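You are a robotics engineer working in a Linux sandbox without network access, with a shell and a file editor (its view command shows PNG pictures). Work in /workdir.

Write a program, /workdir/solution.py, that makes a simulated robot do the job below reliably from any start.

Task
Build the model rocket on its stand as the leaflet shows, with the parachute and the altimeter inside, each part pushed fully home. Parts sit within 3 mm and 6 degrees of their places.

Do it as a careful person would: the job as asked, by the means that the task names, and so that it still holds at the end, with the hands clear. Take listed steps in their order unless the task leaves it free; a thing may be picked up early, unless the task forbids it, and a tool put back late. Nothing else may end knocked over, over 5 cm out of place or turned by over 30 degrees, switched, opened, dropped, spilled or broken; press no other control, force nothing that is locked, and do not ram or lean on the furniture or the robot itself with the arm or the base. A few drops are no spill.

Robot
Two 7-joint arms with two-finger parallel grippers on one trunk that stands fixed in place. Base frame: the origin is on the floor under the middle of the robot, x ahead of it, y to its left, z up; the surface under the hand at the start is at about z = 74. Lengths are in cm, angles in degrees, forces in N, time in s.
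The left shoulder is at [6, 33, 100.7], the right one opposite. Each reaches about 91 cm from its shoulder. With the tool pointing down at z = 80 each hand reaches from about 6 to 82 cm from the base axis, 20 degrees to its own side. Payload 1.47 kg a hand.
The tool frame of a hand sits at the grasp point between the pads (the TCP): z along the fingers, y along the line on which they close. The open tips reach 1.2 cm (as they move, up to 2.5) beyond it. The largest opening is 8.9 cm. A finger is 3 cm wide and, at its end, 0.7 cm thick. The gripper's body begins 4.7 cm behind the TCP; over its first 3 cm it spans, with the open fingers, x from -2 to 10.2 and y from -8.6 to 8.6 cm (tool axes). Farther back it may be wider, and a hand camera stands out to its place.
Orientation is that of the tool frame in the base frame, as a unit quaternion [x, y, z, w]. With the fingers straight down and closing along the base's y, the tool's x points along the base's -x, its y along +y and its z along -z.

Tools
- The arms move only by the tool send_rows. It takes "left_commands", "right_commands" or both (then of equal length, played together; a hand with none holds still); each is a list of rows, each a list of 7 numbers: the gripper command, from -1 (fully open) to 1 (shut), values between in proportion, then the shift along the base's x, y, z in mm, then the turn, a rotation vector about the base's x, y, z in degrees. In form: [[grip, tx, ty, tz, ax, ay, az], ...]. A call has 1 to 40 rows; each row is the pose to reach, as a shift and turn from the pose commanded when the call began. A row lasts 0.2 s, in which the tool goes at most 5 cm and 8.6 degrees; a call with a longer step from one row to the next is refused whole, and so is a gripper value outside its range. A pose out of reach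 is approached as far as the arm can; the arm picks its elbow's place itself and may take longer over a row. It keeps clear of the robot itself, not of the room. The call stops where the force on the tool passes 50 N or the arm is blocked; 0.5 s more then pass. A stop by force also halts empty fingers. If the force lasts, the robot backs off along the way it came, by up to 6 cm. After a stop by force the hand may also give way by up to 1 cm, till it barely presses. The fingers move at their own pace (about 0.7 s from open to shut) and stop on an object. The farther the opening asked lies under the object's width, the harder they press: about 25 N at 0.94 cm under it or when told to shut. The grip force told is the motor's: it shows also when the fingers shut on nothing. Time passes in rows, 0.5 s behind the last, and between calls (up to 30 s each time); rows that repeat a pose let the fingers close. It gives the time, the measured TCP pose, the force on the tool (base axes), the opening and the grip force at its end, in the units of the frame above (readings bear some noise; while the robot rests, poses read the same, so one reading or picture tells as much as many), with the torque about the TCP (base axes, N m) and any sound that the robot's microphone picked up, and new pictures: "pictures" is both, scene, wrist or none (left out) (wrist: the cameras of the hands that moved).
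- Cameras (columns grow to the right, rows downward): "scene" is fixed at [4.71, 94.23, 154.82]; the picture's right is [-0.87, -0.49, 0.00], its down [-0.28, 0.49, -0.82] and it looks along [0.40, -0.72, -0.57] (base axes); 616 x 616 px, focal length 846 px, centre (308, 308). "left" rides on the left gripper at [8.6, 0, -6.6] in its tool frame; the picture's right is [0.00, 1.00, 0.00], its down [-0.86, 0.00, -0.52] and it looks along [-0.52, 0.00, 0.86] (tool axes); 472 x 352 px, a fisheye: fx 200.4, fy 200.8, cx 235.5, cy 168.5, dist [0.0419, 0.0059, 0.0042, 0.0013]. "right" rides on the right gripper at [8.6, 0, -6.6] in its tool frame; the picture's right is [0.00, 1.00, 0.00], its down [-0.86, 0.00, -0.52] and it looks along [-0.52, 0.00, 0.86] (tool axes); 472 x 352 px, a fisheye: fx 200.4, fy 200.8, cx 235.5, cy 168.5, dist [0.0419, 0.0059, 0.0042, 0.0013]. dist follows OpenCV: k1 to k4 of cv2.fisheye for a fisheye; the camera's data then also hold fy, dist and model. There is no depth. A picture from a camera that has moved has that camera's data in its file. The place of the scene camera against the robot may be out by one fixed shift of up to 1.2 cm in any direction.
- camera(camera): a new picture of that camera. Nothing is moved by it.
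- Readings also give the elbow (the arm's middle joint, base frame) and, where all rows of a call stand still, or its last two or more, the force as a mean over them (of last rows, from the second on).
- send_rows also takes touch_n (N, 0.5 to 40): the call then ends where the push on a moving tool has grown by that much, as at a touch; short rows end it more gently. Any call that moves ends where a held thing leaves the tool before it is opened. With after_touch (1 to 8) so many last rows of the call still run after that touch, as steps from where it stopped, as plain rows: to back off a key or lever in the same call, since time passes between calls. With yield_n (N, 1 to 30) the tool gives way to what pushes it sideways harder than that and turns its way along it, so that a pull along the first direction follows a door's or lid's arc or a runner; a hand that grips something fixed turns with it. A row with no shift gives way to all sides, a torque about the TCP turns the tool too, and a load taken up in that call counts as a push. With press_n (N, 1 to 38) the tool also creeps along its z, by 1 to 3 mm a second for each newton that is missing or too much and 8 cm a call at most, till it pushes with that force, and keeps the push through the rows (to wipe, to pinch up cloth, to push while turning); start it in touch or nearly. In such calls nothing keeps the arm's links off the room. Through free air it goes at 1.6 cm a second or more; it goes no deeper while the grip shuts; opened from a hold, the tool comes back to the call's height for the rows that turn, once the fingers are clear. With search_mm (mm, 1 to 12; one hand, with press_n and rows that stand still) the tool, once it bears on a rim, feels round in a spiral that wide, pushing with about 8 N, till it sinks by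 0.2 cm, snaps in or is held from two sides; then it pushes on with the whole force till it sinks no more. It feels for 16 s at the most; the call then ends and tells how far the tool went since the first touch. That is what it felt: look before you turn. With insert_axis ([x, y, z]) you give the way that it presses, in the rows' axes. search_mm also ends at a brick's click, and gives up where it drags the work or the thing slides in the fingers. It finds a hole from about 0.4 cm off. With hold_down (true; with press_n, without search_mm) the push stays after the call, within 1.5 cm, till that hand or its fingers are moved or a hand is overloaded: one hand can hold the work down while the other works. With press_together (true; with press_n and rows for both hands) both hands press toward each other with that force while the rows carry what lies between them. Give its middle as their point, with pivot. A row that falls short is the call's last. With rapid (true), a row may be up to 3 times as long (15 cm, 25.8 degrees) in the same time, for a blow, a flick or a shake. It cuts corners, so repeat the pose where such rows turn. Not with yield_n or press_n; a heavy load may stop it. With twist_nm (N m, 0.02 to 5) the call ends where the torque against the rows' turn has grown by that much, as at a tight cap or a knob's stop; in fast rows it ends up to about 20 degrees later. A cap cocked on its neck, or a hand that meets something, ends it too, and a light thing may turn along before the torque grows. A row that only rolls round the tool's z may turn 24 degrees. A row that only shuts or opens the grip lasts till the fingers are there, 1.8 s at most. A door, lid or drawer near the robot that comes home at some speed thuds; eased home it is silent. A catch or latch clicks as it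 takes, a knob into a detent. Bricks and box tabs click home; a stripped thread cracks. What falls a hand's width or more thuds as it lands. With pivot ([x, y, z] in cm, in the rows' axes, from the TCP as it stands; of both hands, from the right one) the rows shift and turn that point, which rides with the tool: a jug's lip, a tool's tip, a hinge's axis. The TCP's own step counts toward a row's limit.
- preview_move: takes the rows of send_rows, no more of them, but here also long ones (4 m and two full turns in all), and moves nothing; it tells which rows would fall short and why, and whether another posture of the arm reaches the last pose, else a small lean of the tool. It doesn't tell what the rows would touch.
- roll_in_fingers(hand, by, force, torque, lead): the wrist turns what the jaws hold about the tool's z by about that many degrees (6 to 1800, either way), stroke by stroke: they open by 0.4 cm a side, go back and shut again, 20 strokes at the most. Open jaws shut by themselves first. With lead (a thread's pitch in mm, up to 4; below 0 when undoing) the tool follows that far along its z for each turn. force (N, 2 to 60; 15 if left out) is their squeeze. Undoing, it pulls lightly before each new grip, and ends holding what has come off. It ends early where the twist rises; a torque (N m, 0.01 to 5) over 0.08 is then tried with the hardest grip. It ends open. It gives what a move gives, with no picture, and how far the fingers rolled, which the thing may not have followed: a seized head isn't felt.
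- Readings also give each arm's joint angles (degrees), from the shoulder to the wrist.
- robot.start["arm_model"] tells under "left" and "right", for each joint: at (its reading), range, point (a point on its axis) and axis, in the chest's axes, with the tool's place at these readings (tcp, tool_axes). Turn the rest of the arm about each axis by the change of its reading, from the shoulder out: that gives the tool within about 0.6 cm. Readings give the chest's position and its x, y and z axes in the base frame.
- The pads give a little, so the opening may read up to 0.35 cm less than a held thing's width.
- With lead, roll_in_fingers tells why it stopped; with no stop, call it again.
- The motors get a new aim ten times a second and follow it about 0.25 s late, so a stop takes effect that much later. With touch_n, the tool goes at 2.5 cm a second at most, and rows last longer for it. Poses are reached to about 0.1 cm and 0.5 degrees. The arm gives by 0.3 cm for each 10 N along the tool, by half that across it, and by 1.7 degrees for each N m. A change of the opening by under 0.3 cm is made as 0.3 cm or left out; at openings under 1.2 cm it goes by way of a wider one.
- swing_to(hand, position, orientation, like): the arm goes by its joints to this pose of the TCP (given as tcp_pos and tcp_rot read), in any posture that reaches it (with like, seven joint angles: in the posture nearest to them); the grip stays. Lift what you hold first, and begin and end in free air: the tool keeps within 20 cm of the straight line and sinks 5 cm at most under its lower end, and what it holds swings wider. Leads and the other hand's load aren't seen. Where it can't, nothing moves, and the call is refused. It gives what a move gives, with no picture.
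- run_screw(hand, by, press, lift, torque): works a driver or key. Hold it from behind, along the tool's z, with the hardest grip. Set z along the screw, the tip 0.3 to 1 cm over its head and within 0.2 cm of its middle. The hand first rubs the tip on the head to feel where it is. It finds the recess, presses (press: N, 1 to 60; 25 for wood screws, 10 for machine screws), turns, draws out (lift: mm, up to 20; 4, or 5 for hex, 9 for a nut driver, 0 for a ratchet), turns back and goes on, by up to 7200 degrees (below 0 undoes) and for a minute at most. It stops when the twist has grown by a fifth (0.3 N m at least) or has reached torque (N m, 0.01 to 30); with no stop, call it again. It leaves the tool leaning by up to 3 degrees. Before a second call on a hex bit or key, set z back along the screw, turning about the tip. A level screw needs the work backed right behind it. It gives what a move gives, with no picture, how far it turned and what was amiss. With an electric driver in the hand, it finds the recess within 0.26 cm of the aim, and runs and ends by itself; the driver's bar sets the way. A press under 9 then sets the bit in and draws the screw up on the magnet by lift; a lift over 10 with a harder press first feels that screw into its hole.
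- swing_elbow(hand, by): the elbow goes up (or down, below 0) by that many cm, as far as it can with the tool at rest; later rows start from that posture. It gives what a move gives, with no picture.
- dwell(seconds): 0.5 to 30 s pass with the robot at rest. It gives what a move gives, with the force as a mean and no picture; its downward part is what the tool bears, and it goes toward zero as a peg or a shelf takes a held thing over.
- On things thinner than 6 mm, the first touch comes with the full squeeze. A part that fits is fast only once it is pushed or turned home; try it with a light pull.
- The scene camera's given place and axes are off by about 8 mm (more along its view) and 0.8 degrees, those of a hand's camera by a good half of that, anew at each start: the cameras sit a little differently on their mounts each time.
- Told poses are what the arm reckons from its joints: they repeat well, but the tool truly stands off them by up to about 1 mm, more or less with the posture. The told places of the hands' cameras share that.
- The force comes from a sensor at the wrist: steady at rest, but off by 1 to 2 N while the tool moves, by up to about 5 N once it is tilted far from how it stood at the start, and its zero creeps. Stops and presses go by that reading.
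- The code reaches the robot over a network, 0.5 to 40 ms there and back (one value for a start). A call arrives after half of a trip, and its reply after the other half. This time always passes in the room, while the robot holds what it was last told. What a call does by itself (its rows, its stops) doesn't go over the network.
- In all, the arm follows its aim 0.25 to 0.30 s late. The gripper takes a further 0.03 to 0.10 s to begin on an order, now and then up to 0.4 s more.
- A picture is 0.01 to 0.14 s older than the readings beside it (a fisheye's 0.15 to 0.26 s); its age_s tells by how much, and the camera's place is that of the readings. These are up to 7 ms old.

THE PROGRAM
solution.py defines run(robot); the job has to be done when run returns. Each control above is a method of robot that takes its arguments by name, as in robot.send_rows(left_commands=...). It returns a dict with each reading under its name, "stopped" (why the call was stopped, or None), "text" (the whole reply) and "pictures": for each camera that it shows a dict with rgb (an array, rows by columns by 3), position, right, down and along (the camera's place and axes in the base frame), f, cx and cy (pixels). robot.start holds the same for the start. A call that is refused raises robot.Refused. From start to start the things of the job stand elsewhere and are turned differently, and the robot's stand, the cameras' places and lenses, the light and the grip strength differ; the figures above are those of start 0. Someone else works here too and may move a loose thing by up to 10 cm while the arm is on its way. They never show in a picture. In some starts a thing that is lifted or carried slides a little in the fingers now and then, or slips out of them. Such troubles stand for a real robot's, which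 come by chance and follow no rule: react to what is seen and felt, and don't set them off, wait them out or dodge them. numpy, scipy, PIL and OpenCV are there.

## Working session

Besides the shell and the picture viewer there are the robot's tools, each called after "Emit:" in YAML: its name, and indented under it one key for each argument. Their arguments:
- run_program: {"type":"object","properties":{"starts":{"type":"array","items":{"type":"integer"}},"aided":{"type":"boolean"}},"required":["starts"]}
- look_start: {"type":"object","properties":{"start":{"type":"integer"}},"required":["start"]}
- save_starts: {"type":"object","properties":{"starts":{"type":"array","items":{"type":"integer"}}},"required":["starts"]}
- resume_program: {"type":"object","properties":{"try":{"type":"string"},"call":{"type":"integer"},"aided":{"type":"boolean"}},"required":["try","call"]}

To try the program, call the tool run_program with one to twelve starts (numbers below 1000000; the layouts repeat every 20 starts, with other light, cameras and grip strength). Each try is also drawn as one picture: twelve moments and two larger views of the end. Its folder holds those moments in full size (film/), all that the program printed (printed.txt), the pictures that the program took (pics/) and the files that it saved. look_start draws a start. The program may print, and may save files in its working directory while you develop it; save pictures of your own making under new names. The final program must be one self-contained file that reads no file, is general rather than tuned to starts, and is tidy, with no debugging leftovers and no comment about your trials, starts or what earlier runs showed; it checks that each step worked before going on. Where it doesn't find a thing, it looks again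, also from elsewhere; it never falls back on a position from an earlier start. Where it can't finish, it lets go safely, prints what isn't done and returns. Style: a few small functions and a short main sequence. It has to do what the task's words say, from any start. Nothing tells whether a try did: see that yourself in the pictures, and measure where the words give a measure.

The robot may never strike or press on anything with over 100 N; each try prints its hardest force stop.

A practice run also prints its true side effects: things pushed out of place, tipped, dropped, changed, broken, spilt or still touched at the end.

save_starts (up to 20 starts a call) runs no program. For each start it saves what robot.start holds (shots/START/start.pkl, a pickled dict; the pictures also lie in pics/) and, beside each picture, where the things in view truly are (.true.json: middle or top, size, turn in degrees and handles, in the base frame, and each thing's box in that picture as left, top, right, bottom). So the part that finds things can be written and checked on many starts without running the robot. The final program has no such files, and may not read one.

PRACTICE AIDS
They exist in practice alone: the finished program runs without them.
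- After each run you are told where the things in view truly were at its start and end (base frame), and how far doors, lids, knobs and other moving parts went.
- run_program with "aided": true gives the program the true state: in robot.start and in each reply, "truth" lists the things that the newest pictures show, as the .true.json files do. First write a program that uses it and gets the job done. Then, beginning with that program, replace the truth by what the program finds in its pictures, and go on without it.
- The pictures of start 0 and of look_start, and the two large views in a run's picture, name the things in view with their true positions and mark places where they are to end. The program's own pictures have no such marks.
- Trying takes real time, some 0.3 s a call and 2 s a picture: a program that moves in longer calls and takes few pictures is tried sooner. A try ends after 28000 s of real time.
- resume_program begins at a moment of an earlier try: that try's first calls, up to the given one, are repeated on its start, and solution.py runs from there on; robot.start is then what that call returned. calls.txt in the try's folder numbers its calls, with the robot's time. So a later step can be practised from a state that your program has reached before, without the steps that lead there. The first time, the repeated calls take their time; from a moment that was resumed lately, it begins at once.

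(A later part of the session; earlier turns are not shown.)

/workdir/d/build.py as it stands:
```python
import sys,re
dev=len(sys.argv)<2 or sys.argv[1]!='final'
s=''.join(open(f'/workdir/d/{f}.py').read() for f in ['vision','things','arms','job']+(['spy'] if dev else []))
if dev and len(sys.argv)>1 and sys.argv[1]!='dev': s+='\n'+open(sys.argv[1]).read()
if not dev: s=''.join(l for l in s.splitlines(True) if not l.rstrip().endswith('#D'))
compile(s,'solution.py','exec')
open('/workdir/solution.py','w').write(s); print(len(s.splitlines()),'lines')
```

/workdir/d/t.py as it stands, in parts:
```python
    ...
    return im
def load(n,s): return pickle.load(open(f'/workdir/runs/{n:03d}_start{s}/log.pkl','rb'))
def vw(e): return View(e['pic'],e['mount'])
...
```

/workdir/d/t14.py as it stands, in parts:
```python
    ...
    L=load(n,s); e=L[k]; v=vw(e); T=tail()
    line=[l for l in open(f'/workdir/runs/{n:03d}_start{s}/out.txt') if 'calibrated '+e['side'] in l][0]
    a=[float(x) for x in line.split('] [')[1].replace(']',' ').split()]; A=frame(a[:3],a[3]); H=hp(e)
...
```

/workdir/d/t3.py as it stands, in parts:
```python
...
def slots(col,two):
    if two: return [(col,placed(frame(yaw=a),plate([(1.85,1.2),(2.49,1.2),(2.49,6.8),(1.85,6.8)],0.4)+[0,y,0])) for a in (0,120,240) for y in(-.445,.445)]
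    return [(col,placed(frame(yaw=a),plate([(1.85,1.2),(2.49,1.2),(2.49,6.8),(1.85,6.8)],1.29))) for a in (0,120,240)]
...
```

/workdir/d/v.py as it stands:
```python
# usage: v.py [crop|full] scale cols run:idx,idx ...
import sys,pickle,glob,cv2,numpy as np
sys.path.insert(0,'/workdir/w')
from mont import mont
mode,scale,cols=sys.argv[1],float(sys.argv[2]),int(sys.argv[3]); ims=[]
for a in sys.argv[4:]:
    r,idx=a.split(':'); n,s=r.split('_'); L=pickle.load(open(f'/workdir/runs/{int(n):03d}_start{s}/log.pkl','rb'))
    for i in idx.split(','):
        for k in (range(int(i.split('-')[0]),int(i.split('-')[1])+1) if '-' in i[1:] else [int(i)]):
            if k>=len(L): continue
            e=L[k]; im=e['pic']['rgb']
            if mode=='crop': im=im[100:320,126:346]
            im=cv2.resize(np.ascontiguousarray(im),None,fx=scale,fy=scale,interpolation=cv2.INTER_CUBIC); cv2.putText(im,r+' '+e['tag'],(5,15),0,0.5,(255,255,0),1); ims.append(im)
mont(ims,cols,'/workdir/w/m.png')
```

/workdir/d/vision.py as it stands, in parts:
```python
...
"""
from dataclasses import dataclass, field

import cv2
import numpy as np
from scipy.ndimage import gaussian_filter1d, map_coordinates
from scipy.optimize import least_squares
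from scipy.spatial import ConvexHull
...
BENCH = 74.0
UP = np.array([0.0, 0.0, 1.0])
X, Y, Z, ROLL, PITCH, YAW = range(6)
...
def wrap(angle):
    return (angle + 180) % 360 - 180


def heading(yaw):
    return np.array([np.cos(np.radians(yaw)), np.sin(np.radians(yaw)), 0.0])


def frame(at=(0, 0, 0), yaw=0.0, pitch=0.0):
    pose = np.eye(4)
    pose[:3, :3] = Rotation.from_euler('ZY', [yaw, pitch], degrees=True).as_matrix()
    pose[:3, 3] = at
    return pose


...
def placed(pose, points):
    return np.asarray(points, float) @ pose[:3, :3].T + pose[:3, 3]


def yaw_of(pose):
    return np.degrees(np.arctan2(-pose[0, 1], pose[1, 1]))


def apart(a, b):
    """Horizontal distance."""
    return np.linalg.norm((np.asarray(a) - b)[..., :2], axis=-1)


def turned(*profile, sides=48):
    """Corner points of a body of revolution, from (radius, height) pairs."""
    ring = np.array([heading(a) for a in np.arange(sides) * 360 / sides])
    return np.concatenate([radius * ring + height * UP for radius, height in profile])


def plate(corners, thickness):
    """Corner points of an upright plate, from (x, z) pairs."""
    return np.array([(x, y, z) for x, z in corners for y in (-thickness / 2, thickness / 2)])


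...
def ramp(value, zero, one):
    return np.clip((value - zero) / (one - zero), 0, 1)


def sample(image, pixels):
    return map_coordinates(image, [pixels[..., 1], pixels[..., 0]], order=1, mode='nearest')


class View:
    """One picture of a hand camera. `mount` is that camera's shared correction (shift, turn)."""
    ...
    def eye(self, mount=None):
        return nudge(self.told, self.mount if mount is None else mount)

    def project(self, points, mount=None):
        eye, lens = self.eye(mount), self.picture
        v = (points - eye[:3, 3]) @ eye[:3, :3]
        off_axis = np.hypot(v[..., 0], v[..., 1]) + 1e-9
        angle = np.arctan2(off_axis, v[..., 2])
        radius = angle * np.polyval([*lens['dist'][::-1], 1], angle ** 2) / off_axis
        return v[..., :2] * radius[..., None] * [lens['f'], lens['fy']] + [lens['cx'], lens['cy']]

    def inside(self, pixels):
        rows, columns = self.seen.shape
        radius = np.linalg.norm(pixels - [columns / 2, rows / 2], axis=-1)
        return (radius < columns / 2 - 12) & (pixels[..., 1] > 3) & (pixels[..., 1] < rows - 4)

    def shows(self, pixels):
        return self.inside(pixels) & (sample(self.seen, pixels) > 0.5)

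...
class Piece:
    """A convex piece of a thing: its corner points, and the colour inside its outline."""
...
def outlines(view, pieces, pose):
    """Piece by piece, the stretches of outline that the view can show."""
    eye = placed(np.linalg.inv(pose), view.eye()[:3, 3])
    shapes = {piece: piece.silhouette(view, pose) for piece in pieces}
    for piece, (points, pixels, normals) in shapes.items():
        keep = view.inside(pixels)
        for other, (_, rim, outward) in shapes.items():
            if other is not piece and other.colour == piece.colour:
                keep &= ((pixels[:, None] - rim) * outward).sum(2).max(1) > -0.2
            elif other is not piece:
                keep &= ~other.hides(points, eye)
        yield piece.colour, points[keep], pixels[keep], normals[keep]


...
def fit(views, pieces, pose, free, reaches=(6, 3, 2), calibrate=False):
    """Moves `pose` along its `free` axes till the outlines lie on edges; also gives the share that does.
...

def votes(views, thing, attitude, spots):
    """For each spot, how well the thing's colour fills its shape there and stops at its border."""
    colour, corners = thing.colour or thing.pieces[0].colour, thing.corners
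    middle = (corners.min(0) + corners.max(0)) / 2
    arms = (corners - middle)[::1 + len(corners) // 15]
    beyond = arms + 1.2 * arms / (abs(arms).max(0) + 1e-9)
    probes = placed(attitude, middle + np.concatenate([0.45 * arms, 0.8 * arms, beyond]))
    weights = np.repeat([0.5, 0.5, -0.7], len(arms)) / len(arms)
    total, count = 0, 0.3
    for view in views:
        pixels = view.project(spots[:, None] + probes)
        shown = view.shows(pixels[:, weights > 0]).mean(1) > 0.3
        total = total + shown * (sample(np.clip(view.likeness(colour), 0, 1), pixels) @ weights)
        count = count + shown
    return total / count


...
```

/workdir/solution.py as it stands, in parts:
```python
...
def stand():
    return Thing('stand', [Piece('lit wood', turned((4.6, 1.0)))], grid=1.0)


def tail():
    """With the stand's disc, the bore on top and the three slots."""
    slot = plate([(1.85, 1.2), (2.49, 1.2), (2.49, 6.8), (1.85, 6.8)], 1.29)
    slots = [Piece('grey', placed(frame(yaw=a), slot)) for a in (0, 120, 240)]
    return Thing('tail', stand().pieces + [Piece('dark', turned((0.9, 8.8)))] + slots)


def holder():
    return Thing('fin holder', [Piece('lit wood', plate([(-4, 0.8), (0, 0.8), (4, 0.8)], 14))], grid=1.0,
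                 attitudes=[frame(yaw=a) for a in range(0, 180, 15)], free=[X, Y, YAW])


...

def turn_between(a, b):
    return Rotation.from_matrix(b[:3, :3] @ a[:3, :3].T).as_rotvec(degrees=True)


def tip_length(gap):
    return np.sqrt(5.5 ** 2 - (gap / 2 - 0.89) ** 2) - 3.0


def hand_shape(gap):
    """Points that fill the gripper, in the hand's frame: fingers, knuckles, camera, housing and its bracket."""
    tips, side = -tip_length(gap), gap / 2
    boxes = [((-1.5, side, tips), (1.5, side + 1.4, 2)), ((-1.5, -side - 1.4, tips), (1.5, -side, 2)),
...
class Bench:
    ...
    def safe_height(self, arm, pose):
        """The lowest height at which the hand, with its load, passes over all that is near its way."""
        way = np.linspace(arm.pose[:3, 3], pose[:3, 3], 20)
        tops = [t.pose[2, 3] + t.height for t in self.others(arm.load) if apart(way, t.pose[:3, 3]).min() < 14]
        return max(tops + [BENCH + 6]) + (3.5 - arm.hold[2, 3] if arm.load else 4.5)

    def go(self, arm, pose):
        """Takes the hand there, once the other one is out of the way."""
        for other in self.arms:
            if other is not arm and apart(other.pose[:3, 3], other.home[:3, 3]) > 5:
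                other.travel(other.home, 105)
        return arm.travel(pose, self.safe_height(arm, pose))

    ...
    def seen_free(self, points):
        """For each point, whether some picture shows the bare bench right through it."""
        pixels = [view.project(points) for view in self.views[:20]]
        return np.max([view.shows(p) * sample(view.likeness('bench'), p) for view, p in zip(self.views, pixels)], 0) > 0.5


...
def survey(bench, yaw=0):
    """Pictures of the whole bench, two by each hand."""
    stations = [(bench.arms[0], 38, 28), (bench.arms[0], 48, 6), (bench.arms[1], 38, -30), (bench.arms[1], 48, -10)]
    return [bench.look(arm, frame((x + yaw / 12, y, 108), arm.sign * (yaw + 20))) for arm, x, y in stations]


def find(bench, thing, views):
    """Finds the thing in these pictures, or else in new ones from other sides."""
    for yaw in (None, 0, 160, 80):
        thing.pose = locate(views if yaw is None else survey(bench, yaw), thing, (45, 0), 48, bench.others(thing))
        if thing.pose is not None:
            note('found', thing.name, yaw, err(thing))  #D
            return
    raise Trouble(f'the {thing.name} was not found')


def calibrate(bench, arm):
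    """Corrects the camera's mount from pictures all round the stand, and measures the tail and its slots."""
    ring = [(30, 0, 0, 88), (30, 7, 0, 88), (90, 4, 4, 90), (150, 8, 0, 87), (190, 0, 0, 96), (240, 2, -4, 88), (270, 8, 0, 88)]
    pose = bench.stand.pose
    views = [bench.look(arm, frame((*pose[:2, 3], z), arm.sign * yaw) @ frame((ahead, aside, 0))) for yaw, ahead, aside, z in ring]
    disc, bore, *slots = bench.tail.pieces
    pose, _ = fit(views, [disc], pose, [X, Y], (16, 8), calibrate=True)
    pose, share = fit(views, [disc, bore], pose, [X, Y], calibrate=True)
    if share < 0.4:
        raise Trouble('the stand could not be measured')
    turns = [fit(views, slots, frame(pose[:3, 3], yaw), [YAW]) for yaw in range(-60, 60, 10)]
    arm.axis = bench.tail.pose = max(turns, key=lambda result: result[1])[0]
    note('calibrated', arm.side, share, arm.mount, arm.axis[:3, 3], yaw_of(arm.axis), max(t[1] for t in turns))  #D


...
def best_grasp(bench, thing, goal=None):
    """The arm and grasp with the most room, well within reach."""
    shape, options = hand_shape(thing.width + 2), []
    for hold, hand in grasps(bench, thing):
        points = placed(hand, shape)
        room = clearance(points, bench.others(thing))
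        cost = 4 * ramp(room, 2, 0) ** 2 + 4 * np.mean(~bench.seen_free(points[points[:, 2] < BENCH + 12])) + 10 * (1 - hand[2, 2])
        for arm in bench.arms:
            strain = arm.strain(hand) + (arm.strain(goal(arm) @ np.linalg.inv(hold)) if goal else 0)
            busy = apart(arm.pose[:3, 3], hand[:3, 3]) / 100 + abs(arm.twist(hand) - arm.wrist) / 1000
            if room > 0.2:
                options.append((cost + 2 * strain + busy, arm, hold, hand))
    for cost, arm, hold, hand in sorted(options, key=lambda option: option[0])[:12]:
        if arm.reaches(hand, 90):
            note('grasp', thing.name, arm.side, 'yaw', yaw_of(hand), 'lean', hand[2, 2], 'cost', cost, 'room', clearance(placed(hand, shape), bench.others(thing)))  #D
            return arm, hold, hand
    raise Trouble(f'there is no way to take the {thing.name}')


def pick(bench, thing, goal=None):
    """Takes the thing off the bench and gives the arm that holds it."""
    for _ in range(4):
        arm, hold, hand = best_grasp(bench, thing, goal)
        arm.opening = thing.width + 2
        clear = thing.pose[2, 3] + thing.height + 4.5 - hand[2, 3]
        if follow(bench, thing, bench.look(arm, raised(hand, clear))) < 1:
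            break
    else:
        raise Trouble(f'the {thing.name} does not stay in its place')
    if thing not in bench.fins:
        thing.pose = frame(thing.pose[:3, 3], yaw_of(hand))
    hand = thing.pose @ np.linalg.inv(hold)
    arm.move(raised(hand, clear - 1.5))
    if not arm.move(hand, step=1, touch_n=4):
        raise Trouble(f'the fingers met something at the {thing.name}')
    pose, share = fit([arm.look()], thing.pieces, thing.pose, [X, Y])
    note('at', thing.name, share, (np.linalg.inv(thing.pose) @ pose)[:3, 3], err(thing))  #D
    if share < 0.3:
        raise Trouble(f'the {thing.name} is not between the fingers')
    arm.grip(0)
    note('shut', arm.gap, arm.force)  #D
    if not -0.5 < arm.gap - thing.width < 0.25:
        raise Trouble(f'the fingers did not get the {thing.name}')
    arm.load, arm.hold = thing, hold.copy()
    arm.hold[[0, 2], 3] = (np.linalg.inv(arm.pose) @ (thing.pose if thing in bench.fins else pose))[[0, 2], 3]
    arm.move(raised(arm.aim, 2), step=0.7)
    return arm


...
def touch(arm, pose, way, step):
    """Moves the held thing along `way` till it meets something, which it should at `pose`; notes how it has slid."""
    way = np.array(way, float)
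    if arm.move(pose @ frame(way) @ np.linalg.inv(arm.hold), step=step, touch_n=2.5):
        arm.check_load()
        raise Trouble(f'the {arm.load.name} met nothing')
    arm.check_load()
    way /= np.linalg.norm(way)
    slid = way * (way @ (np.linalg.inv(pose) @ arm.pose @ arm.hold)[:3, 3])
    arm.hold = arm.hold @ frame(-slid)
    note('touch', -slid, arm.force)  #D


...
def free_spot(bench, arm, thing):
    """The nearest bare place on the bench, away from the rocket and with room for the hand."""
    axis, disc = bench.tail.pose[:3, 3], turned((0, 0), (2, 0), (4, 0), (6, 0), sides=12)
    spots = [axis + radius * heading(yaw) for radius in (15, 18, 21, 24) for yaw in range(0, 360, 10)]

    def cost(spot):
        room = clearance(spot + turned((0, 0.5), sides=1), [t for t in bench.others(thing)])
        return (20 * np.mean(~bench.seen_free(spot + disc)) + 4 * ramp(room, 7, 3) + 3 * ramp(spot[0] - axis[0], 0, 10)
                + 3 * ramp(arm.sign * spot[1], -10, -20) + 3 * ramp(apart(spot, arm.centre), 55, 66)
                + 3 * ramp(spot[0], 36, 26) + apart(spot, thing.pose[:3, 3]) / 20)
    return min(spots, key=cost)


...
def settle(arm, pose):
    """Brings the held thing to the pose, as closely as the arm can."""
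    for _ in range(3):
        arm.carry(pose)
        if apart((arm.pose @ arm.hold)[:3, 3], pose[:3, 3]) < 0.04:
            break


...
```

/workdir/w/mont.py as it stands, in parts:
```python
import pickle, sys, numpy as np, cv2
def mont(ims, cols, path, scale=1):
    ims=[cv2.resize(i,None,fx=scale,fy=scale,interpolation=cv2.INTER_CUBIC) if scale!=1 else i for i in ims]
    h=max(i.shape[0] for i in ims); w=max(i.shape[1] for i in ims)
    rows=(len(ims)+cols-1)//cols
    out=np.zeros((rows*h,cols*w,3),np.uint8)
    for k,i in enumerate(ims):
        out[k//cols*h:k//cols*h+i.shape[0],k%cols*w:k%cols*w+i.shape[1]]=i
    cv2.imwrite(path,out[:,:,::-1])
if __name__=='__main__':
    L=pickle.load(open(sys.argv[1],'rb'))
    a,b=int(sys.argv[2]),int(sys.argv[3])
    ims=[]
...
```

View /workdir/w/m.png

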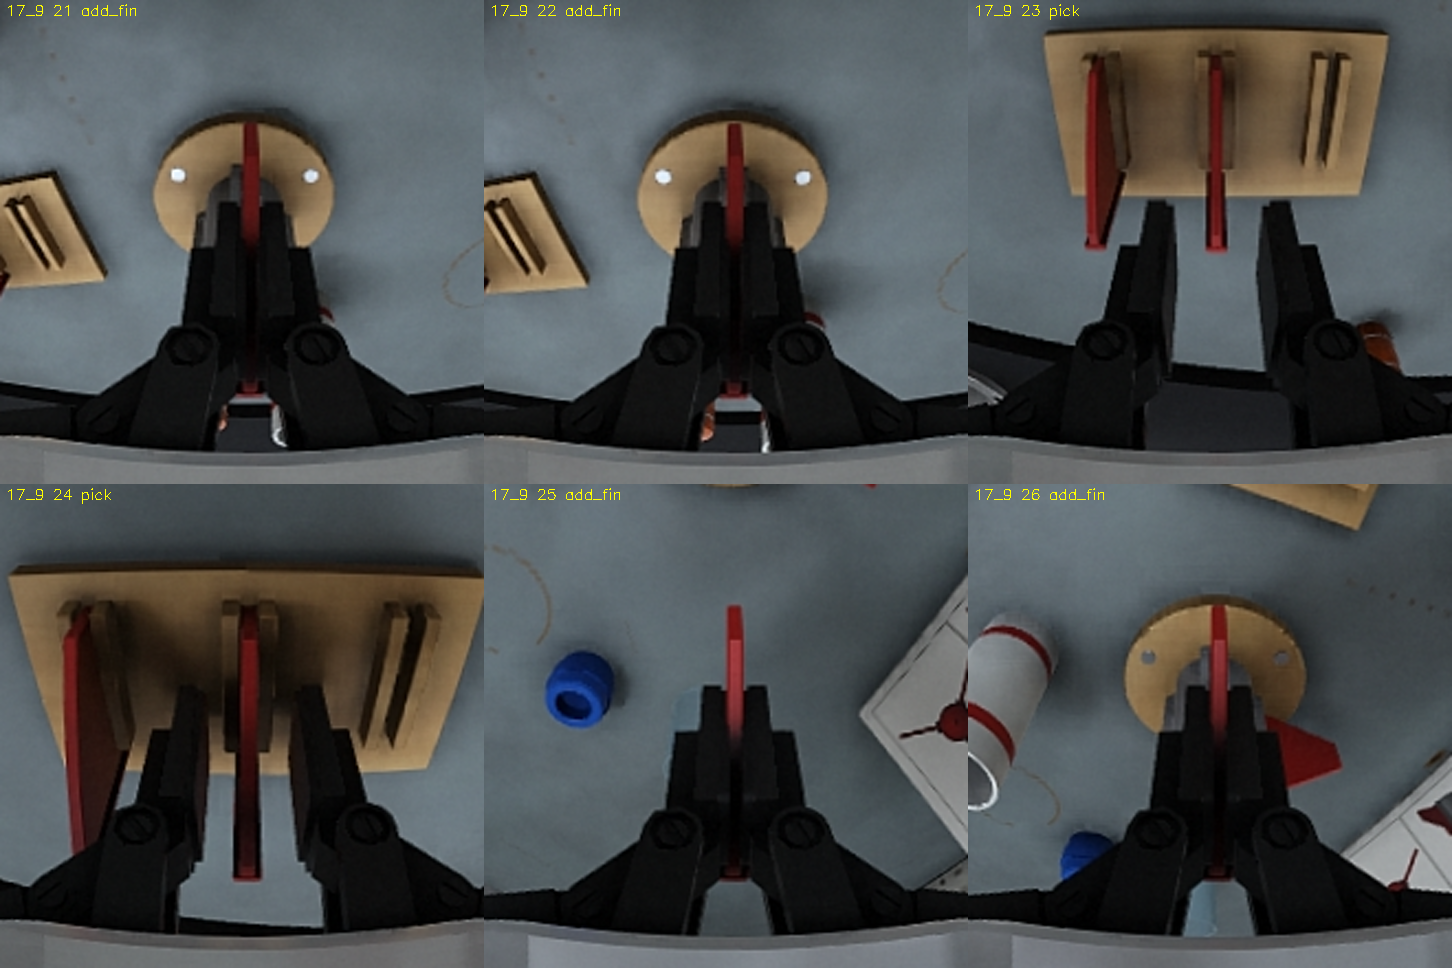

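```bash
cd /workdir; for s in 2 6; do echo == $s; grep -A26 "grasp fin 2" runs/016_start$s/out.txt | head -30 | cut -c1-170; done; echo; grep -h -B1 -A1 "touch \[" runs/016_start*/out.txt runs/015_start*/out.txt | grep "touch \[" | awk '{print $5,$6,$7,$8}' | tr -d '[]' | awk '($1>0.005||$1<-0.005){printf "%s ",$1}'; echo; tail -12 runs/017_start8/out.txt | cut -c1-200
```

```text
== 2
 133  30   196 grasp fin 2 right yaw -177.15 lean 1.00 cost 4.26 room 0.63
 137  31   200 follow fin 2 moved 0.03 err [-0.1   0.12 -0.1 ] true [40.4, 15.2, 74.9] tilt 0
 140  32   204 at fin 2 0.87 [ 0.22 -0.03  0.  ] err [-0.08  0.12  0.  ] true [40.5, 15.2, 77.3] tilt 0
 141  32   206 shut 0.41 [-0.3 -0.5  0.2]
 146  33   214 in hand fin 2 0.32 [0.   0.12 0.  ] 0.44 [-0.04  0.12 -0.  ] 4.74 gap 0.41 TRUE [ 0.1  -0.03 -0.03] tilt 0
 146  33   214 axis 0.70 [0.04 0.03 0.  ] -0.01 [0.0]
 148  33   220    >> send_rows ["stopped in row 14 (right hand): touch|'s line, as far along as the tool got"]
 148  33   220 touch [-0.   -0.    0.02] [ 0.  -0.3  0.4]
 152  33   228    >> send_rows ["stopped in row 19 (right hand): touch|'s line, as far along as the tool got"]
 152  33   228 touch [ 0.26 -0.   -0.  ] [-0.1  0.4  0.2]
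 153  33   230       z 81.50 [41.74  0.76] [0. 0. 0.]
 154  33   231       z 81.02 [41.75  0.75] [ 0.  -0.1  0.2]
 155  33   232       z 80.81 [41.79  0.76] [ 0.3 -0.3  4.4]
 157  33   250    >> send_rows ['the right tool went since the first touch: [-0.44, 0.07, -0.05]']
 157  33   250       z 80.80 [41.53  0.97] [ 1.5 -2.3  7.7]
 159  33   260    >> send_rows ['the right tool went since the first touch: [-0.31, 0.53, -5.27]', 'stopped in row 2 (right hand): it sank and bears again, or is held fro
 159  33   260       z 75.22 [40.85  1.99] [ 0.1 -0.5  0.4]
 160  33   261       z 75.21 [40.87  2.  ] [-3.  -3.5 10.2]
 161  34   261 home -0.49 TRUE [-0.16 -0.05 -0.04] tilt 7
 162  34   262 unloaded [ 0.1 -1.1  0.7]
 165  35   266 placed err [ 0.69 -1.11  0.98] true [38.9, 5.3, 77.1] tilt 13
 166  35   266 grasp fin 3 left yaw -177.01 lean 1.00 cost 2.18 room 1.27
 173  36   278 follow fin 3 moved 0.15 err [ 0.04  0.07 -0.1 ] true [40.4, 15.3, 74.9] tilt 0
 176  37   283 at fin 3 0.78 [-0.54 -0.03  0.  ] err [0.02 0.07 0.  ] true [40.3, 19.8, 77.3] tilt 0
 177  37   284 shut 0.41 [-0.4  0.2  0.2]
 183  38   293 in hand fin 3 0.37 [-0. -0. -0.] 0.41 [-0.53 -0.   -0.  ] 6.01 gap 0.41 TRUE [ 0.02 -0.01 -0.05] tilt 0
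 183  38   293 axis 0.67 [ 0.   -0.01  0.  ] 9.31 [9.0]
== 6
 174  36   254 grasp fin 2 right yaw 179.85 lean 1.00 cost 4.75 room 0.63
 178  37   259 follow fin 2 moved 0.02 err [-0.19 -0.05 -0.1 ] true [37.6, 17.9, 74.9] tilt 0
 181  38   263 at fin 2 0.76 [0.1  0.03 0.  ] err [-0.17 -0.05  0.  ] true [37.7, 17.9, 77.3] tilt 0
 182  38   265 shut 0.39 [ 0.1 -0.2  0.2]
 188  39   274 in hand fin 2 0.40 [-0.    0.15  0.  ] 0.46 [0.03 0.16 0.  ] 2.97 gap 0.39 TRUE [ 0.18 -0.03  0.06] tilt 0
 188  39   274 axis 0.68 [0.04 0.05 0.  ] -0.32 [0.0]
 190  39   280    >> send_rows ["stopped in row 14 (right hand): touch|'s line, as far along as the tool got"]
 190  39   280 touch [-0.   -0.    0.05] [ 0.3 -0.1  0.8]
 194  39   288    >> send_rows ["stopped in row 19 (right hand): touch|'s line, as far along as the tool got"]
 194  39   288 touch [ 0.28 -0.   -0.  ] [-0.4  0.6  0.1]
 197  39   292       z 81.49 [46.67  0.72] [0. 0. 0.]
 198  39   293       z 81.01 [46.69  0.73] [-0.3 -0.1  0.2]
 199  39   295       z 80.81 [46.7   0.76] [-0.6  0.1  4.7]
 201  39   313    >> send_rows ['the right tool went since the first touch: [0.09, -0.22, -0.59]']
 201  39   313       z 80.21 [46.79  0.68] [-1.6  2.7 -0.8]
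 202  39   314       z 79.78 [46.81  0.69] [-1.8  2.2  0.7]
 203  39   316       z 79.33 [46.83  0.7 ] [-1.3  2.2  0.8]
 204  39   317       z 78.76 [46.81  0.71] [-0.4  0.8 -0.1]
 205  39   318       z 78.32 [46.82  0.7 ] [-0.4  0.2 -0.1]
 206  39   319       z 77.80 [46.86  0.71] [-0.2  0.1  0. ]
 207  39   320       z 77.25 [46.77  0.7 ] [-0.3  0.  -0.2]
 208  39   321       z 76.79 [46.78  0.71] [ 0.1 -0.2  0.3]
 209  39   322       z 76.27 [46.81  0.72] [-0.1  0.1  0.1]
 210  39   324       z 75.76 [46.82  0.74] [ 0.2 -0.2  0.1]
 211  39   325       z 75.25 [46.81  0.74] [-0.1  0.1  0.2]
 212  39   326       z 75.19 [46.87  0.79] [-1.  -1.8  6.9]
 212  39   326       z 75.19 [46.87  0.79] [-1.  -1.8  6.9]

0.04 0.04 -0.04 0.06 0.26 -0.11 0.07 0.13 0.12 0.05 0.28 -0.01 0.12 0.23 0.09 0.17 0.06 0.12 0.06 
  62  17    83 found coupler None err [0.02 0.13 0.03] true [41.3, -21.8, 75.7] tilt 0
  62  17    83 found altimeter None err [-0.05  0.15 -0.05] true [47.7, 6.5, 75.7] tilt 0
  62  17    83 found clear tube None err [0.03 0.11 0.  ] true [59.4, -15.4, 76.8] tilt 0
  62  17    83 found nose cone None err [-0.16  0.13  0.08] true [61.0, 18.4, 77.8] tilt 0
  63  17    83 grasp fin 1 left yaw 170.75 lean 1.00 cost 3.33 room 0.63
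  69  19   104 at fin 1 0.80 [ 0.09 -0.05  0.  ] err [-0.03  0.15  0.  ] true [30.3, 12.8, 77.3] tilt 0
  70  19   106 shut 0.39 [ 0.2  0.3 -0.3]
  75  20   111 in hand fin 1 0.40 [-0.    0.07  0.  ] 0.43 [-0.23  0.08  0.  ] 2.61 gap 0.39 TRUE [-0.03  0.    0.03] tilt 0
  76  20   113    >> send_rows ['heard: thud', 'stopped in row 5 (left hand): the held thing left the tool; the commanded pose is now the measured one']
  76  20   113 TROUBLE the fin 1 slipped out of the fingers
  78  22   113 NoneType: None
```

```bash
cd /workdir; grep -h -E "tap|touch \[|EVENT|in hand|at fin|  z " runs/017_start2/out.txt | cut -c15-150 | awk '/at fin 2/{p=1} /at fin 3/{p=0} p' | head -40
```

```text
 at fin 2 0.83 [0.11 0.   0.  ] err [-0.15  0.09  0.  ] true [40.5, 15.3, 77.3] tilt 0
 in hand fin 2 0.35 [0.   0.15 0.  ] 0.44 [-0.01  0.16 -0.  ] 4.88 gap 0.41 TRUE [ 0.16 -0.02  0.02] tilt 0
 touch [-0.   -0.    0.04] [ 0.1 -0.3  0.2]
    tap 0.08 0 [ 0.11 -0.08  5.11] [0.71 1.09 5.3 ]
    tap 0.08 0.06 [ 0.12 -0.01  5.09] [0.66 1.01 5.4 ]
    tap 0.08 -0.06 [ 0.13 -0.17  5.11] [0.53 0.97 5.5 ]
    tap 0.08 0.12 [0.11 0.07 5.09] [0.02 0.45 4.8 ]
    tap 0.08 -0.12 [ 0.17 -0.18  5.1 ] [0.44 1.01 4.9 ]
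    tap 0.08 0.18 [0.14 0.09 5.07] [0.12 0.85 4.6 ]
    tap 0.08 -0.18 [ 0.13 -0.27  5.08] [0.16 0.71 3.9 ]
    tap 0.08 0.25 [0.09 0.22 5.06] [-0.17  0.32  3.6 ]
    tap 0.08 -0.25 [ 0.09 -0.35  5.04] [-0.03  0.36  4.4 ]
    tap 0.30 0 [0.24 0.04 4.78] [0.14 0.04 0.  ]
    tap 0.24 0 [ 0.24 -0.04  4.78] [-0.22  0.01  0.  ]
    tap 0.18 0 [0.17 0.04 4.8 ] [ 0.09 -0.05 -0.1 ]
    tap 0.12 0 [ 0.14 -0.09  5.04] [0.31 1.2  3.7 ]
    tap 0.06 0 [ 0.08 -0.05  5.05] [0.02 0.67 4.  ]
    tap 0 0 [-0.02 -0.08  5.03] [0.62 0.92 3.8 ]
    tap -0.06 0 [-0.06 -0.1   5.01] [0.92 0.64 3.9 ]
    tap -0.12 0 [-0.12 -0.03  5.02] [-0.33  0.64  3.1 ]
 EVENT right 1 hy 0.15 ax [-0.04  0.02] near [-0.02 -0.04] 0.12 | y None x [0.17 0.24] [-1.0] -1.34
       z 81.16 [41.65  1.  ] [0. 0. 0.]
       z 80.68 [41.62  0.99] [0.1 0.  0.2]
       z 80.20 [41.61  0.98] [0.1 0.  0.1]
       z 79.67 [41.61  0.96] [0.1 0.2 0.1]
       z 79.21 [41.62  0.99] [0.  0.2 0.3]
       z 78.68 [41.67  0.98] [-0.5  0.9  0.3]
       z 78.20 [41.69  0.96] [-0.1  0.3  0. ]
       z 77.75 [41.61  0.95] [0.  0.  0.2]
       z 77.20 [41.63  0.95] [-0.1  0.1  0.2]
       z 76.70 [41.64  0.95] [0.  0.3 0.3]
       z 76.20 [41.65  0.99] [ 0.   0.2 -0.1]
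       z 75.72 [41.65  0.99] [-0.1  0.   0.1]
       z 75.19 [41.67  1.02] [0.2 0.2 0.3]
       z 75.13 [41.79  1.13] [-1.4 -1.2  7.8]
```

```bash
cd /workdir; mkdir -p w/old3; cp d/vision.py d/things.py d/arms.py d/job.py d/spy.py w/old3/
python3 - <<'E'
s=open('d/vision.py').read()
s=s[:s.index('def votes(')]
s=s.replace('''def frame(at=(0, 0, 0), yaw=0.0, pitch=0.0):
    pose = np.eye(4)
    pose[:3, :3] = Rotation.from_euler('ZY', [yaw, pitch], degrees=True).as_matrix()
    pose[:3, 3] = at
    return pose
''','''def frame(at=(0, 0, 0), yaw=0.0, pitch=0.0, roll=0.0):
    pose = np.eye(4)
    pose[:3, :3] = Rotation.from_euler('ZYX', [yaw, pitch, roll], degrees=True).as_matrix()
    pose[:3, 3] = at
    return pose


def raised(pose, by):
    return frame(by * UP) @ pose
''')
s=s.replace('''def apart(a, b):''','''def turn_between(a, b):
    return Rotation.from_matrix(b[:3, :3] @ a[:3, :3].T).as_rotvec(degrees=True)


def level(pose):
    """The pose's own axes of shift and turn that keep it level."""
    upward = abs(pose[2, :3]).argmax()
    return [axis for axis in (X, Y, Z) if axis != upward] + [ROLL + upward]


def apart(a, b):''')
s=s.replace('''def turned(*profile''','''def grid(middle, radius, heights=(0,)):
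    """Spots on and over the bench, all round the middle."""
    ticks = np.arange(-radius, radius, 0.7)
    return np.array([(middle[0] + x, middle[1] + y, BENCH + z) for x in ticks for y in ticks for z in heights])


def turned(*profile''')
s=s.replace("from dataclasses import dataclass, field\n","from collections import Counter\nfrom contextlib import suppress\nfrom dataclasses import dataclass\n")
s=s.replace("import numpy as np\n","import numpy as np\nfrom numpy.linalg import inv, norm\n").replace('np.linalg.inv','inv').replace('np.linalg.norm','norm')
s+='''def unexplained(view, colour, others):
    """The colour's likeness, but not where other things are known to show it."""
    likeness = np.clip(view.likeness(colour), 0, 1)
    for other in others:
        for piece in other.pieces:
            pixels = view.project(placed(other.pose, piece.corners))
            if piece.colour == colour and view.inside(pixels).any():
                cv2.fillConvexPoly(likeness, cv2.convexHull(pixels.round().astype(np.int32)), 0)
    return likeness


def votes(views, maps, probes, weights):
    """For each row of probe points, the weighted sum of the maps there, as a mean over the views that show it."""
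    total, count = 0, 0.3
    for view, likeness in zip(views, maps):
        pixels = view.project(probes)
        shown = view.shows(pixels[:, weights > 0]).mean(1) > 0.3
        total, count = total + shown * (sample(likeness, pixels) @ weights), count + shown
    return total / count


def guesses(views, thing, spots, attitudes, others):
    """Poses in which the thing's colour fills its shape and stops at its border, each with its vote, the best first."""
    for other in others:
        spots = spots[other.distance(spots + 0.5 * UP) > 0.3]
    maps = [unexplained(view, thing.colour or thing.pieces[0].colour, others) for view in views]
    spread = [cv2.blur(cv2.dilate(cv2.blur(likeness, (5, 5)), np.ones((21, 21))), (15, 15)) for likeness in maps]
    spots = spots[np.argsort(-votes(views, spread, spots[:, None] + UP, np.ones(1)))[:1500]]
    arms = (thing.corners - thing.middle)[::1 + len(thing.corners) // 15]
    probes = thing.middle + np.concatenate([0.45 * arms, 0.8 * arms, arms + 1.2 * arms / (abs(arms).max(0) + 1e-9)])
    weights = np.repeat([0.5, 0.5, -0.7], len(arms)) / len(arms)
    scores = np.array([votes(views, maps, spots[:, None] + placed(a, probes), weights) for a in attitudes])
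    while scores.size and scores.max() > 0.15:
        turn, spot = np.unravel_index(scores.argmax(), scores.shape)
        yield frame(spots[spot]) @ attitudes[turn], scores[turn, spot]
        alike = [norm(turn_between(attitudes[turn], a)) < 50 for a in attitudes]
        scores[np.ix_(alike, norm(spots - spots[spot], axis=1) < 3)] = 0


def locate(views, thing, spots, others, fallen=False):
    """The pose of the thing at one of the spots, or None. If it may have fallen, it may lie or lean any way."""
    best, best_score = None, 0
    found = guesses(views, thing, spots, thing.attitudes(fallen), others)
    for _, (guess, vote) in zip(range(10 if fallen else 4), found):
        pose, share = fit(views, thing.pieces, guess, level(guess), (14, 7, 3, 2))
        if fallen:
            leaning, its_share = fit(views, thing.pieces, pose, list(range(6)), (12, 8, 5, 3, 2))
            if 0.85 * its_share > share or guess[2, 3] > BENCH + 0.1 + thing.underside(guess):
                pose, share = leaning, 0.85 * its_share
        if share > 0.3 and share * vote ** 0.3 > best_score:
            best, best_score = pose, share * vote ** 0.3
        if fallen: note('      guess', thing.name, placed(pose, thing.middle), pose[:3, 2], 'vote', vote, 'share', share, its_share)  #D
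    return best
'''
open('d/vision.py','w').write(s)
E
cat > d/things.py <<'E'


# ---------------------------------------------------------------- the things

DISC = Piece('lit wood', turned((4.6, 1.0)))
BORE = Piece('dark', turned((0.9, 8.8)))
SLOTS = [Piece('grey', placed(frame(yaw=yaw), plate([(1.85, 1.2), (2.49, 1.2), (2.49, 6.8), (1.85, 6.8)], 1.29)))
         for yaw in (0, 120, 240)]


@dataclass(eq=False)
class Thing:
    name: str
    pieces: list                # with its foot at the origin
    hold: tuple = (0, 0, 0)     # where the TCP goes to take it from its top
    seat: float = 0.0           # its foot's height over the bench in the rocket
    mouth: float = 0.0          # the height at which its foot enters
    push: float = 12.0          # what presses it home; 0 if it is let fall to its seat
    slot: float = None          # a fin's direction from the rocket's axis
    round: bool = True
    colour: str = None          # by which it is sought, if not that of its first piece
    pose: np.ndarray = None     # None while its place isn't known

    def __post_init__(self):
        self.corners = np.concatenate([piece.corners for piece in self.pieces])
        self.middle = (self.corners.min(0) + self.corners.max(0)) / 2
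        self.bulk = np.unique(ConvexHull(np.vstack([self.corners, self.corners * [1, 1, 0]])).equations.round(3), axis=0)

    def centre(self):
        return placed(self.pose, self.middle)

    def top(self):
        return placed(self.pose, self.corners)[:, 2].max()

    def distance(self, points):
        return (placed(inv(self.pose), points) @ self.bulk[:, :3].T + self.bulk[:, 3]).max(1)

    def underside(self, pose):
        """How far it reaches under the origin of that pose."""
        return max(-(self.corners @ pose[2, :3]).min(), 0)

    def width(self, hand):
        """Between the fingers of a hand that has this pose in the thing's frame."""
        return np.ptp(self.corners @ hand[:3, 1])

    def attitudes(self, fallen):
        """Its poses at rest over the origin."""
        rolls = [0] if not fallen else [0, 90, 180] if self.round else [0, 90, -90]
        poses = [frame(yaw=yaw, roll=roll) for roll in rolls
                 for yaw in range(0, 360, 360 if self.round and roll != 90 else 15)]
        return [frame(self.underside(pose) * UP - placed(pose, self.middle) * [1, 1, 0]) @ pose for pose in poses]


def fixtures():
    return (Thing('stand', [DISC]), Thing('tail', [Piece('grey', turned((2.4, 8.8)))]),
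            Thing('fin holder', [Piece('lit wood', plate([(-4, 0.8), (0, 0.8), (4, 0.8)], 14))], round=False))


def rocket_parts():
    """In the leaflet's order."""
    fin = [Piece('red', plate([(0.1, 0), (5.8, 0), (5.8, 1.7), (0.8, 5), (0.1, 5)], 0.4)),
           Piece('red', plate([(0, 0), (0.3, 0), (0.3, 5), (0, 5)], 0.8))]
    tube = [Piece('white', turned((2.16, 0), (2.16, 9))), Piece('dark', turned((1.93, 9))),
            Piece('red', turned((2.16, 1.35), (2.16, 2.05))), Piece('red', turned((2.16, 6.93), (2.16, 7.63)))]
    parachute = [Piece('orange', turned((1.25, 0), (1.6, 0.6), (1.6, 4.36), (1.48, 4.8)))]
    coupler = [Piece('blue', turned((1.72, 0), (1.92, 0.4), (1.92, 3.1), (1.8, 3.47))),
               Piece('blue', turned((2.15, 1.2), (2.15, 2.4))), Piece('dark', turned((1.17, 3.47)))]
    altimeter = [Piece('green', turned((1.09, 0), (1.09, 2.68))), Piece('dark', turned((1.09, 2.68), (1.09, 3.24))),
                 Piece('red', turned((0.27, 3.3)))]
    nose = [Piece('red', turned((2.15, 1.25), (2.13, 3.2), (2.0, 4.2), (1.69, 5.2), (1.17, 6.2), (0.64, 7.0), (0.05, 7.75))),
            Piece('red', turned((1.72, 0), (1.92, 0.4), (1.92, 1.25)))]
    return [
        *(Thing(f'fin {n + 1}', fin, (2.6, 0, 3.76), 1.7, 6.8, 6.0, slot=120 * n, round=False) for n in range(3)),
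        Thing('body tube', tube, (0, 0, 7.0), 6.8, 8.8),
        Thing('parachute', parachute, (0, 0, 5.3), 8.8, 15.8, 0.0),
        Thing('coupler', coupler, (0, 0, 3.7), 14.6, 15.8),
        Thing('altimeter', altimeter, (0, 0, 3.9), 17.0, 18.1, 6.0, colour='capped green'),
        Thing('clear tube', [Piece('clear', turned((2.14, 0), (2.14, 5.6)))], (0, 0, 4.2), 17.0, 18.1),
        Thing('nose cone', nose, (0, 0, 3.75), 21.35, 22.6),
    ]
E
cat > d/arms.py <<'E'


# ---------------------------------------------------------------- the arms

WIDEST = 8.88
SPARE = 1.6                             # by which open fingers are wider than the thing
FLIP = np.diag([-1.0, 1.0, -1.0])       # between the tool's axes and the hand's (z up, x away from the camera)


class Trouble(Exception):
    """A step did not work out."""


def tip_length(gap):
    return np.sqrt(5.5 ** 2 - (gap / 2 - 0.89) ** 2) - 3.0


def hand_shape(gap):
    """Points that fill the gripper, in the hand's frame: fingers, knuckles, camera, housing and its bracket."""
    tips, side = -tip_length(gap), gap / 2
    boxes = [((-1.5, side, tips), (1.5, side + 1.2, 2)), ((-1.5, -side - 1.2, tips), (1.5, -side, 2)),
             ((-2, -side - 4.2, tips + 4), (2, side + 4.2, 7)), ((-10.2, -4, 4.7), (2, 4, 11)),
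             ((-4.5, -5.5, 7.7), (4.5, 5.5, 22)), ((4.5, -3, 9.5), (7.5, 3, 16))]
    return np.concatenate([np.stack(np.meshgrid(*np.linspace(low, high, 5).T), -1).reshape(-1, 3) for low, high in boxes])


class Arm:
    """One arm. `pose` is where the hand is, `aim` where it was told to be, `hold` the pose of its load in the hand.

    `axis` is the rocket's place and turn as this arm reckons them.
    """

    def __init__(self, robot, side):
        self.robot, self.side, self.sign = robot, side, 1 if side == 'left' else -1
        self.centre = np.array([6.0, 33.0 * self.sign, 76.0])     # of the ball that the hand reaches, pointing down
        self.home = frame((44, 40 * self.sign, 116), 60 * self.sign)
        self.mount, self.opening = np.zeros(6), WIDEST
        self.load = self.hold = self.axis = None
        self.read(robot.start)
        self.aim = self.pose

    def read(self, reply):
        self.pose = frame(reply[f'{self.side}_tcp_pos'])
        self.pose[:3, :3] = Rotation.from_quat(reply[f'{self.side}_tcp_rot']).as_matrix() @ FLIP
        self.force = np.array(reply[f'{self.side}_wrist_force'])
        self.gap = reply[f'{self.side}_finger_gap']
        self.wrist = reply[f'{self.side}_joint angles'][6]

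    def held(self):
        return self.pose @ self.hold

    def look(self):
        return View(self.robot.camera(camera=self.side)['pictures'][self.side], self.mount)

    def swing_home(self):
        """By the joints, into a posture from which the whole bench is within easy reach."""
        quaternion = Rotation.from_matrix(self.home[:3, :3] @ FLIP).as_quat()
        self.read(self.robot.swing_to(hand=self.side, position=self.home[:3, 3].tolist(),
                                      orientation=quaternion.tolist(), like=[-10, 10, 0, 100, 0, 90, -125]))
        self.aim = self.pose

    def row(self, pose):
        return np.array([*(10 * (pose - self.aim)[:3, 3]), *turn_between(self.aim, pose)])

    def commands(self, rows):
        return {f'{self.side}_commands': [[1 - 2 * self.opening / WIDEST, *map(float, row)] for row in rows]}

    def move(self, pose, step=None, rest=3, **options):
        """Goes straight to the pose, by `step` a row; tells whether the hand got there."""
        row = self.row(pose)
        count = min(int(max(norm(row[:3]) / 10 / (step or (2 if self.load else 4)), norm(row[3:]) / 8)) + 1, 36)
        reply = self.robot.send_rows(**self.commands(row * min(k / count, 1) for k in range(1, count + rest + 1)), **options)
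        self.read(reply)
        self.aim = pose
        miss = self.row(self.pose)
        there = not reply['stopped'] and norm(miss[:3]) < 5 and norm(miss[3:]) < 2
        pressing = norm(self.force) > 1.5
        if reply['stopped'] or not (there or pressing):
            self.aim = self.pose
        elif rest and not pressing:
            self.aim = frame(0.04 * miss[:3]) @ pose
            self.aim[:3, :3] = Rotation.from_rotvec(0.4 * miss[3:], degrees=True).as_matrix() @ pose[:3, :3]
        if not there and not pressing and not reply['stopped']: note('   short', self.side, pose[:3, 3], yaw_of(pose), miss)  #D
        if self.load and (self.gap < 0.2 or 'left the tool' in (reply['stopped'] or '')):
            lost, self.load.pose, self.load = self.load, None, None
            raise Trouble(f'the {lost.name} slipped out of the fingers')
        return there

    def carry(self, pose, **options):
        """Takes the held thing straight to the pose."""
        return self.move(pose @ inv(self.hold), **options)

    def grip(self, opening):
        self.opening = min(opening, WIDEST)
        self.move(self.aim)

    def twist(self, pose):
        """Roughly the last joint's angle with the hand at this pose."""
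        x, y, _ = pose[:3, 3] - self.centre
        return wrap(self.sign * (yaw_of(pose) - np.degrees(np.arctan2(y, x))) - 177)

    def strain(self, pose):
        """How near the pose lies to the arm's limits: 0 is easy, 1 is about the end."""
        reach = norm(pose[:3, 3] + 24 * (pose[:3, 2] - UP) - self.centre)
        return max(ramp(abs(self.twist(pose)), 130, 180), 3 * ramp(reach, 66, 81), 3 * ramp(self.sign * pose[1, 3], -16, -34))

    def route(self, pose, height):
        """Up to `height`, across while turning the way that the wrist can, and down to the pose."""
        start, end = (raised(p, max(height - p[2, 3], 0)) for p in (self.aim, pose))
        for p in (start, end):
            arm = p[:3, 3] - self.centre
            p[:2, 3] -= arm[:2] * max(1 - np.sqrt(max(70 ** 2 - arm[2] ** 2, 1)) / apart(arm, 0), 0)
        turn = wrap(yaw_of(pose) - yaw_of(self.aim))
        turn += 360 * round((self.sign * (self.twist(pose) - self.wrist) - turn) / 360)
        legs = int(abs(turn) / 120) + 1
        between = [frame(yaw=turn * k / legs) @ start for k in range(1, legs)]
        for k, p in enumerate(between, 1):
            p[:3, 3] = start[:3, 3] + (end - start)[:3, 3] * k / legs
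        return [start, *between, end, pose]

    def reaches(self, pose, height):
        reply = self.robot.preview_move(**self.commands(self.row(p) for p in self.route(pose, height)))
        if 'fall short' in reply['text']: note('   preview', self.side, pose[:3, 3], yaw_of(pose), reply['text'][:200])  #D
        return 'fall short' not in reply['text']

    def travel(self, pose, height):
        for p in self.route(pose, height)[:-1]:
            if norm(self.row(p)) > 5:
                self.move(p, rest=0)
        return self.move(pose)
E
cat > d/job.py <<'E'


# ---------------------------------------------------------------- the bench

class Bench:
    """The arms, the things, the parts that are still to be fitted, and the first pictures."""

    def __init__(self, robot):
        self.arms = [Arm(robot, 'left'), Arm(robot, 'right')]
        self.stand, self.tail, self.holder = fixtures()
        self.parts = rocket_parts()
        self.todo, self.views = list(self.parts), []

    def others(self, thing):
        return [t for t in [self.stand, self.tail, self.holder, *self.parts] if t is not thing and t.pose is not None]

    def other_arm(self, arm):
        return self.arms[arm is self.arms[0]]

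    def nearest_arm(self, point):
        return min(self.arms, key=lambda arm: apart(arm.pose[:3, 3], point) / 5 + apart(arm.centre, point))

    def safe_height(self, arm, *poses):
        """The lowest height at which the hand, with its load, passes over all that is near its way."""
        way = np.linspace(poses[0][:3, 3], poses[-1][:3, 3], 20)
        tops = [t.top() for t in self.others(arm.load) if apart(way, t.centre()).min() < 15]
        return max(tops + [BENCH + 6]) + 3.5 + (arm.load.underside(arm.hold) - arm.hold[2, 3] if arm.load else 1)

    def park(self, arm):
        if not arm.load and apart(arm.pose[:3, 3], arm.home[:3, 3]) > 5:
            arm.travel(arm.home, max(self.safe_height(arm, arm.pose, arm.home), 105))

    def go(self, arm, pose):
        """Takes the hand there, once the other one is out of the way."""
        self.park(self.other_arm(arm))
        return arm.travel(pose, self.safe_height(arm, arm.pose, pose))

    def look(self, arm, pose):
        self.go(arm, pose)
        view = arm.look()
        self.views = (self.views + [view])[:20]
        return view

    def seen_free(self, points):
        """For each point, whether some picture shows the bare bench right through it."""
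        pixels = [view.project(points) for view in self.views]
        return np.max([view.shows(p) * sample(view.likeness('bench'), p) for view, p in zip(self.views, pixels)], 0) > 0.5

    def room(self, points, thing):
        """How far the points stay off all but this thing."""
        return min([t.distance(points).min() for t in self.others(thing) if apart(points, t.centre()).min() < 16] + [9])


# ---------------------------------------------------------------- finding things

def survey(bench, yaw=0):
    """Pictures of the whole bench, two by each hand."""
    stations = [(bench.arms[0], 38, 28), (bench.arms[0], 48, 6), (bench.arms[1], 38, -30), (bench.arms[1], 48, -10)]
    return [bench.look(arm, frame((x + yaw / 12, y, 108), arm.sign * (yaw + 20))) for arm, x, y in stations]


def surveys(bench, views):
    """These pictures, then new ones from other sides."""
    yield views
    for yaw in (160, 80):
        yield survey(bench, yaw)


def look_round(bench, point):
    """Close pictures of the point from four sides; from higher up where something unknown stands behind it."""
    arm = bench.nearest_arm(point)
    behind = np.array([[*point[:2], BENCH + 10] + 14 * heading(yaw) for yaw in range(-90, 91, 10)])
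    height = max(bench.safe_height(arm, frame(point)), point[2] + 11, BENCH + (12 if bench.seen_free(behind).all() else 24))
    return [bench.look(arm, frame((*point[:2], height), arm.sign * yaw) @ frame((-2, 0, 0))) for yaw in (30, 115, 200, 285)]


def seek(bench, thing, views, fallen):
    """Searches the whole bench for the thing and measures it from close by; gives those pictures."""
    others, axis = bench.others(thing), bench.tail.pose[:3, 3]
    heights = (0, 2) if fallen else (0,)
    on_rocket = axis + np.arange(thing.seat, thing.mouth + 1, 0.5)[:, None] * UP
    for views in surveys(bench, views):
        rough = locate(views, thing, np.vstack([grid((45, 0), 50, heights), on_rocket]), others, fallen)
        if rough is not None:
            middle = placed(rough, thing.middle)
            views = look_round(bench, middle)
            thing.pose = locate(views, thing, np.vstack([grid(middle, 4, heights), on_rocket]), others, fallen)
            note('seek', thing.name, middle, err(thing))  #D
            if thing.pose is not None:
                return views
    raise Trouble(f'the {thing.name} was not found')


def calibrate(bench, arm):
    """Corrects the camera's mount from pictures all round the stand, and measures the tail and its slots."""
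    ring = [(30, 0, 0, 88), (30, 7, 0, 88), (90, 4, 4, 90), (150, 8, 0, 87), (190, 0, 0, 96), (240, 2, -4, 88), (270, 8, 0, 88)]
    pose = frame(bench.stand.pose[:3, 3])
    views = [bench.look(arm, frame((*pose[:2, 3], z), arm.sign * yaw) @ frame((ahead, aside, 0))) for yaw, ahead, aside, z in ring]
    pose, _ = fit(views, [DISC], pose, [X, Y], (16, 8), calibrate=True)
    pose, share = fit(views, [DISC, BORE], pose, [X, Y], calibrate=True)
    if share < 0.4:
        raise Trouble('the stand could not be measured')
    turns = [fit(views, SLOTS, frame(pose[:3, 3], yaw), [YAW]) for yaw in range(-60, 60, 10)]
    arm.axis = bench.stand.pose = bench.tail.pose = max(turns, key=lambda result: result[1])[0]
    note('calibrated', arm.side, share, arm.mount, arm.axis[:3, 3], yaw_of(arm.axis), max(t[1] for t in turns))  #D


def find_fins(bench, views):
    """Finds the holder, which may stand either way round, and the fins in it; the next fin is the last to get one."""
    fins = [thing for thing in bench.todo if not thing.round]
    views = seek(bench, bench.holder, views, fallen=False)
    rows = [[fit(views, fins[0].pieces, bench.holder.pose @ frame(yaw=way) @ frame((-2.78, y, 0.8)), [X, Y], (4, 2))
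             for y in (4.5, 0, -4.5)] for way in (0, 180)]
    row = max(rows, key=lambda fits: sum(share for _, share in fits))
    note('fins', np.array([[share for _, share in fits] for fits in rows]).ravel())  #D
    poses = [pose for pose, share in row if share > 0.4]
    for fin, pose in zip(fins[::-1], poses + [None] * 3):
        fin.pose = pose


def first_look(bench):
    """Finds the stand, calibrates both cameras on it, and finds the parts as they stand."""
    for arm in bench.arms[::-1]:
        arm.swing_home()
    first, spots = survey(bench), grid((45, 0), 50)
    for views in surveys(bench, first):
        bench.stand.pose = locate(views, bench.stand, spots, [])
        if bench.stand.pose is not None:
            break
    else:
        raise Trouble('the stand was not found')
    for arm in bench.arms[::-1]:
        calibrate(bench, arm)
    find_fins(bench, first)
    for part in bench.todo:
        if part.round:
            part.pose = locate(first, part, spots, bench.others(part))
            note('found', part.name, err(part))  #D
    find_missing(bench, first)


def find_missing(bench, views):
    for part in bench.todo:
        if part.pose is None:
            seek(bench, part, views, fallen=True)


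def take_stock(bench):
    """Looks the bench over again, and finds whatever has moved or fallen."""
    if bench.todo[0].pose is None and seated(bench, bench.todo[0]):
        bench.todo.pop(0)
    views = survey(bench)
    for part in bench.todo:
        if part.pose is not None: note('   stock', part.name, fit(views, part.pieces, part.pose, level(part.pose), (3, 2))[1], err(part))  #D
        if part.pose is not None and fit(views, part.pieces, part.pose, level(part.pose), (3, 2))[1] < 0.25:
            part.pose = None
    if any(part.pose is None and not part.round for part in bench.todo):
        find_fins(bench, views)
    find_missing(bench, views)


# ---------------------------------------------------------------- picking up and putting down

def seat_of(arm, thing):
    return frame(arm.axis[:3, 3] + thing.seat * UP) if thing.round else arm.axis @ frame(yaw=thing.slot) @ frame((2.02, 0, thing.seat))


def foot_grasp(thing, angle, camera):
    """The hand's pose at a fallen thing's foot, `angle` off its axis, that leaves its top to the other hand."""
    width, sine = np.ptp(thing.corners[:, 0]), np.sin(np.radians(angle))
    tips = ((0.9 if thing.round else 0.38) * sine, 0, thing.hold[2] - 2.6 - 1.5 * sine)
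    return frame(tips, pitch=-angle) @ frame(tip_length(width) * UP, camera)


def grasps(thing):
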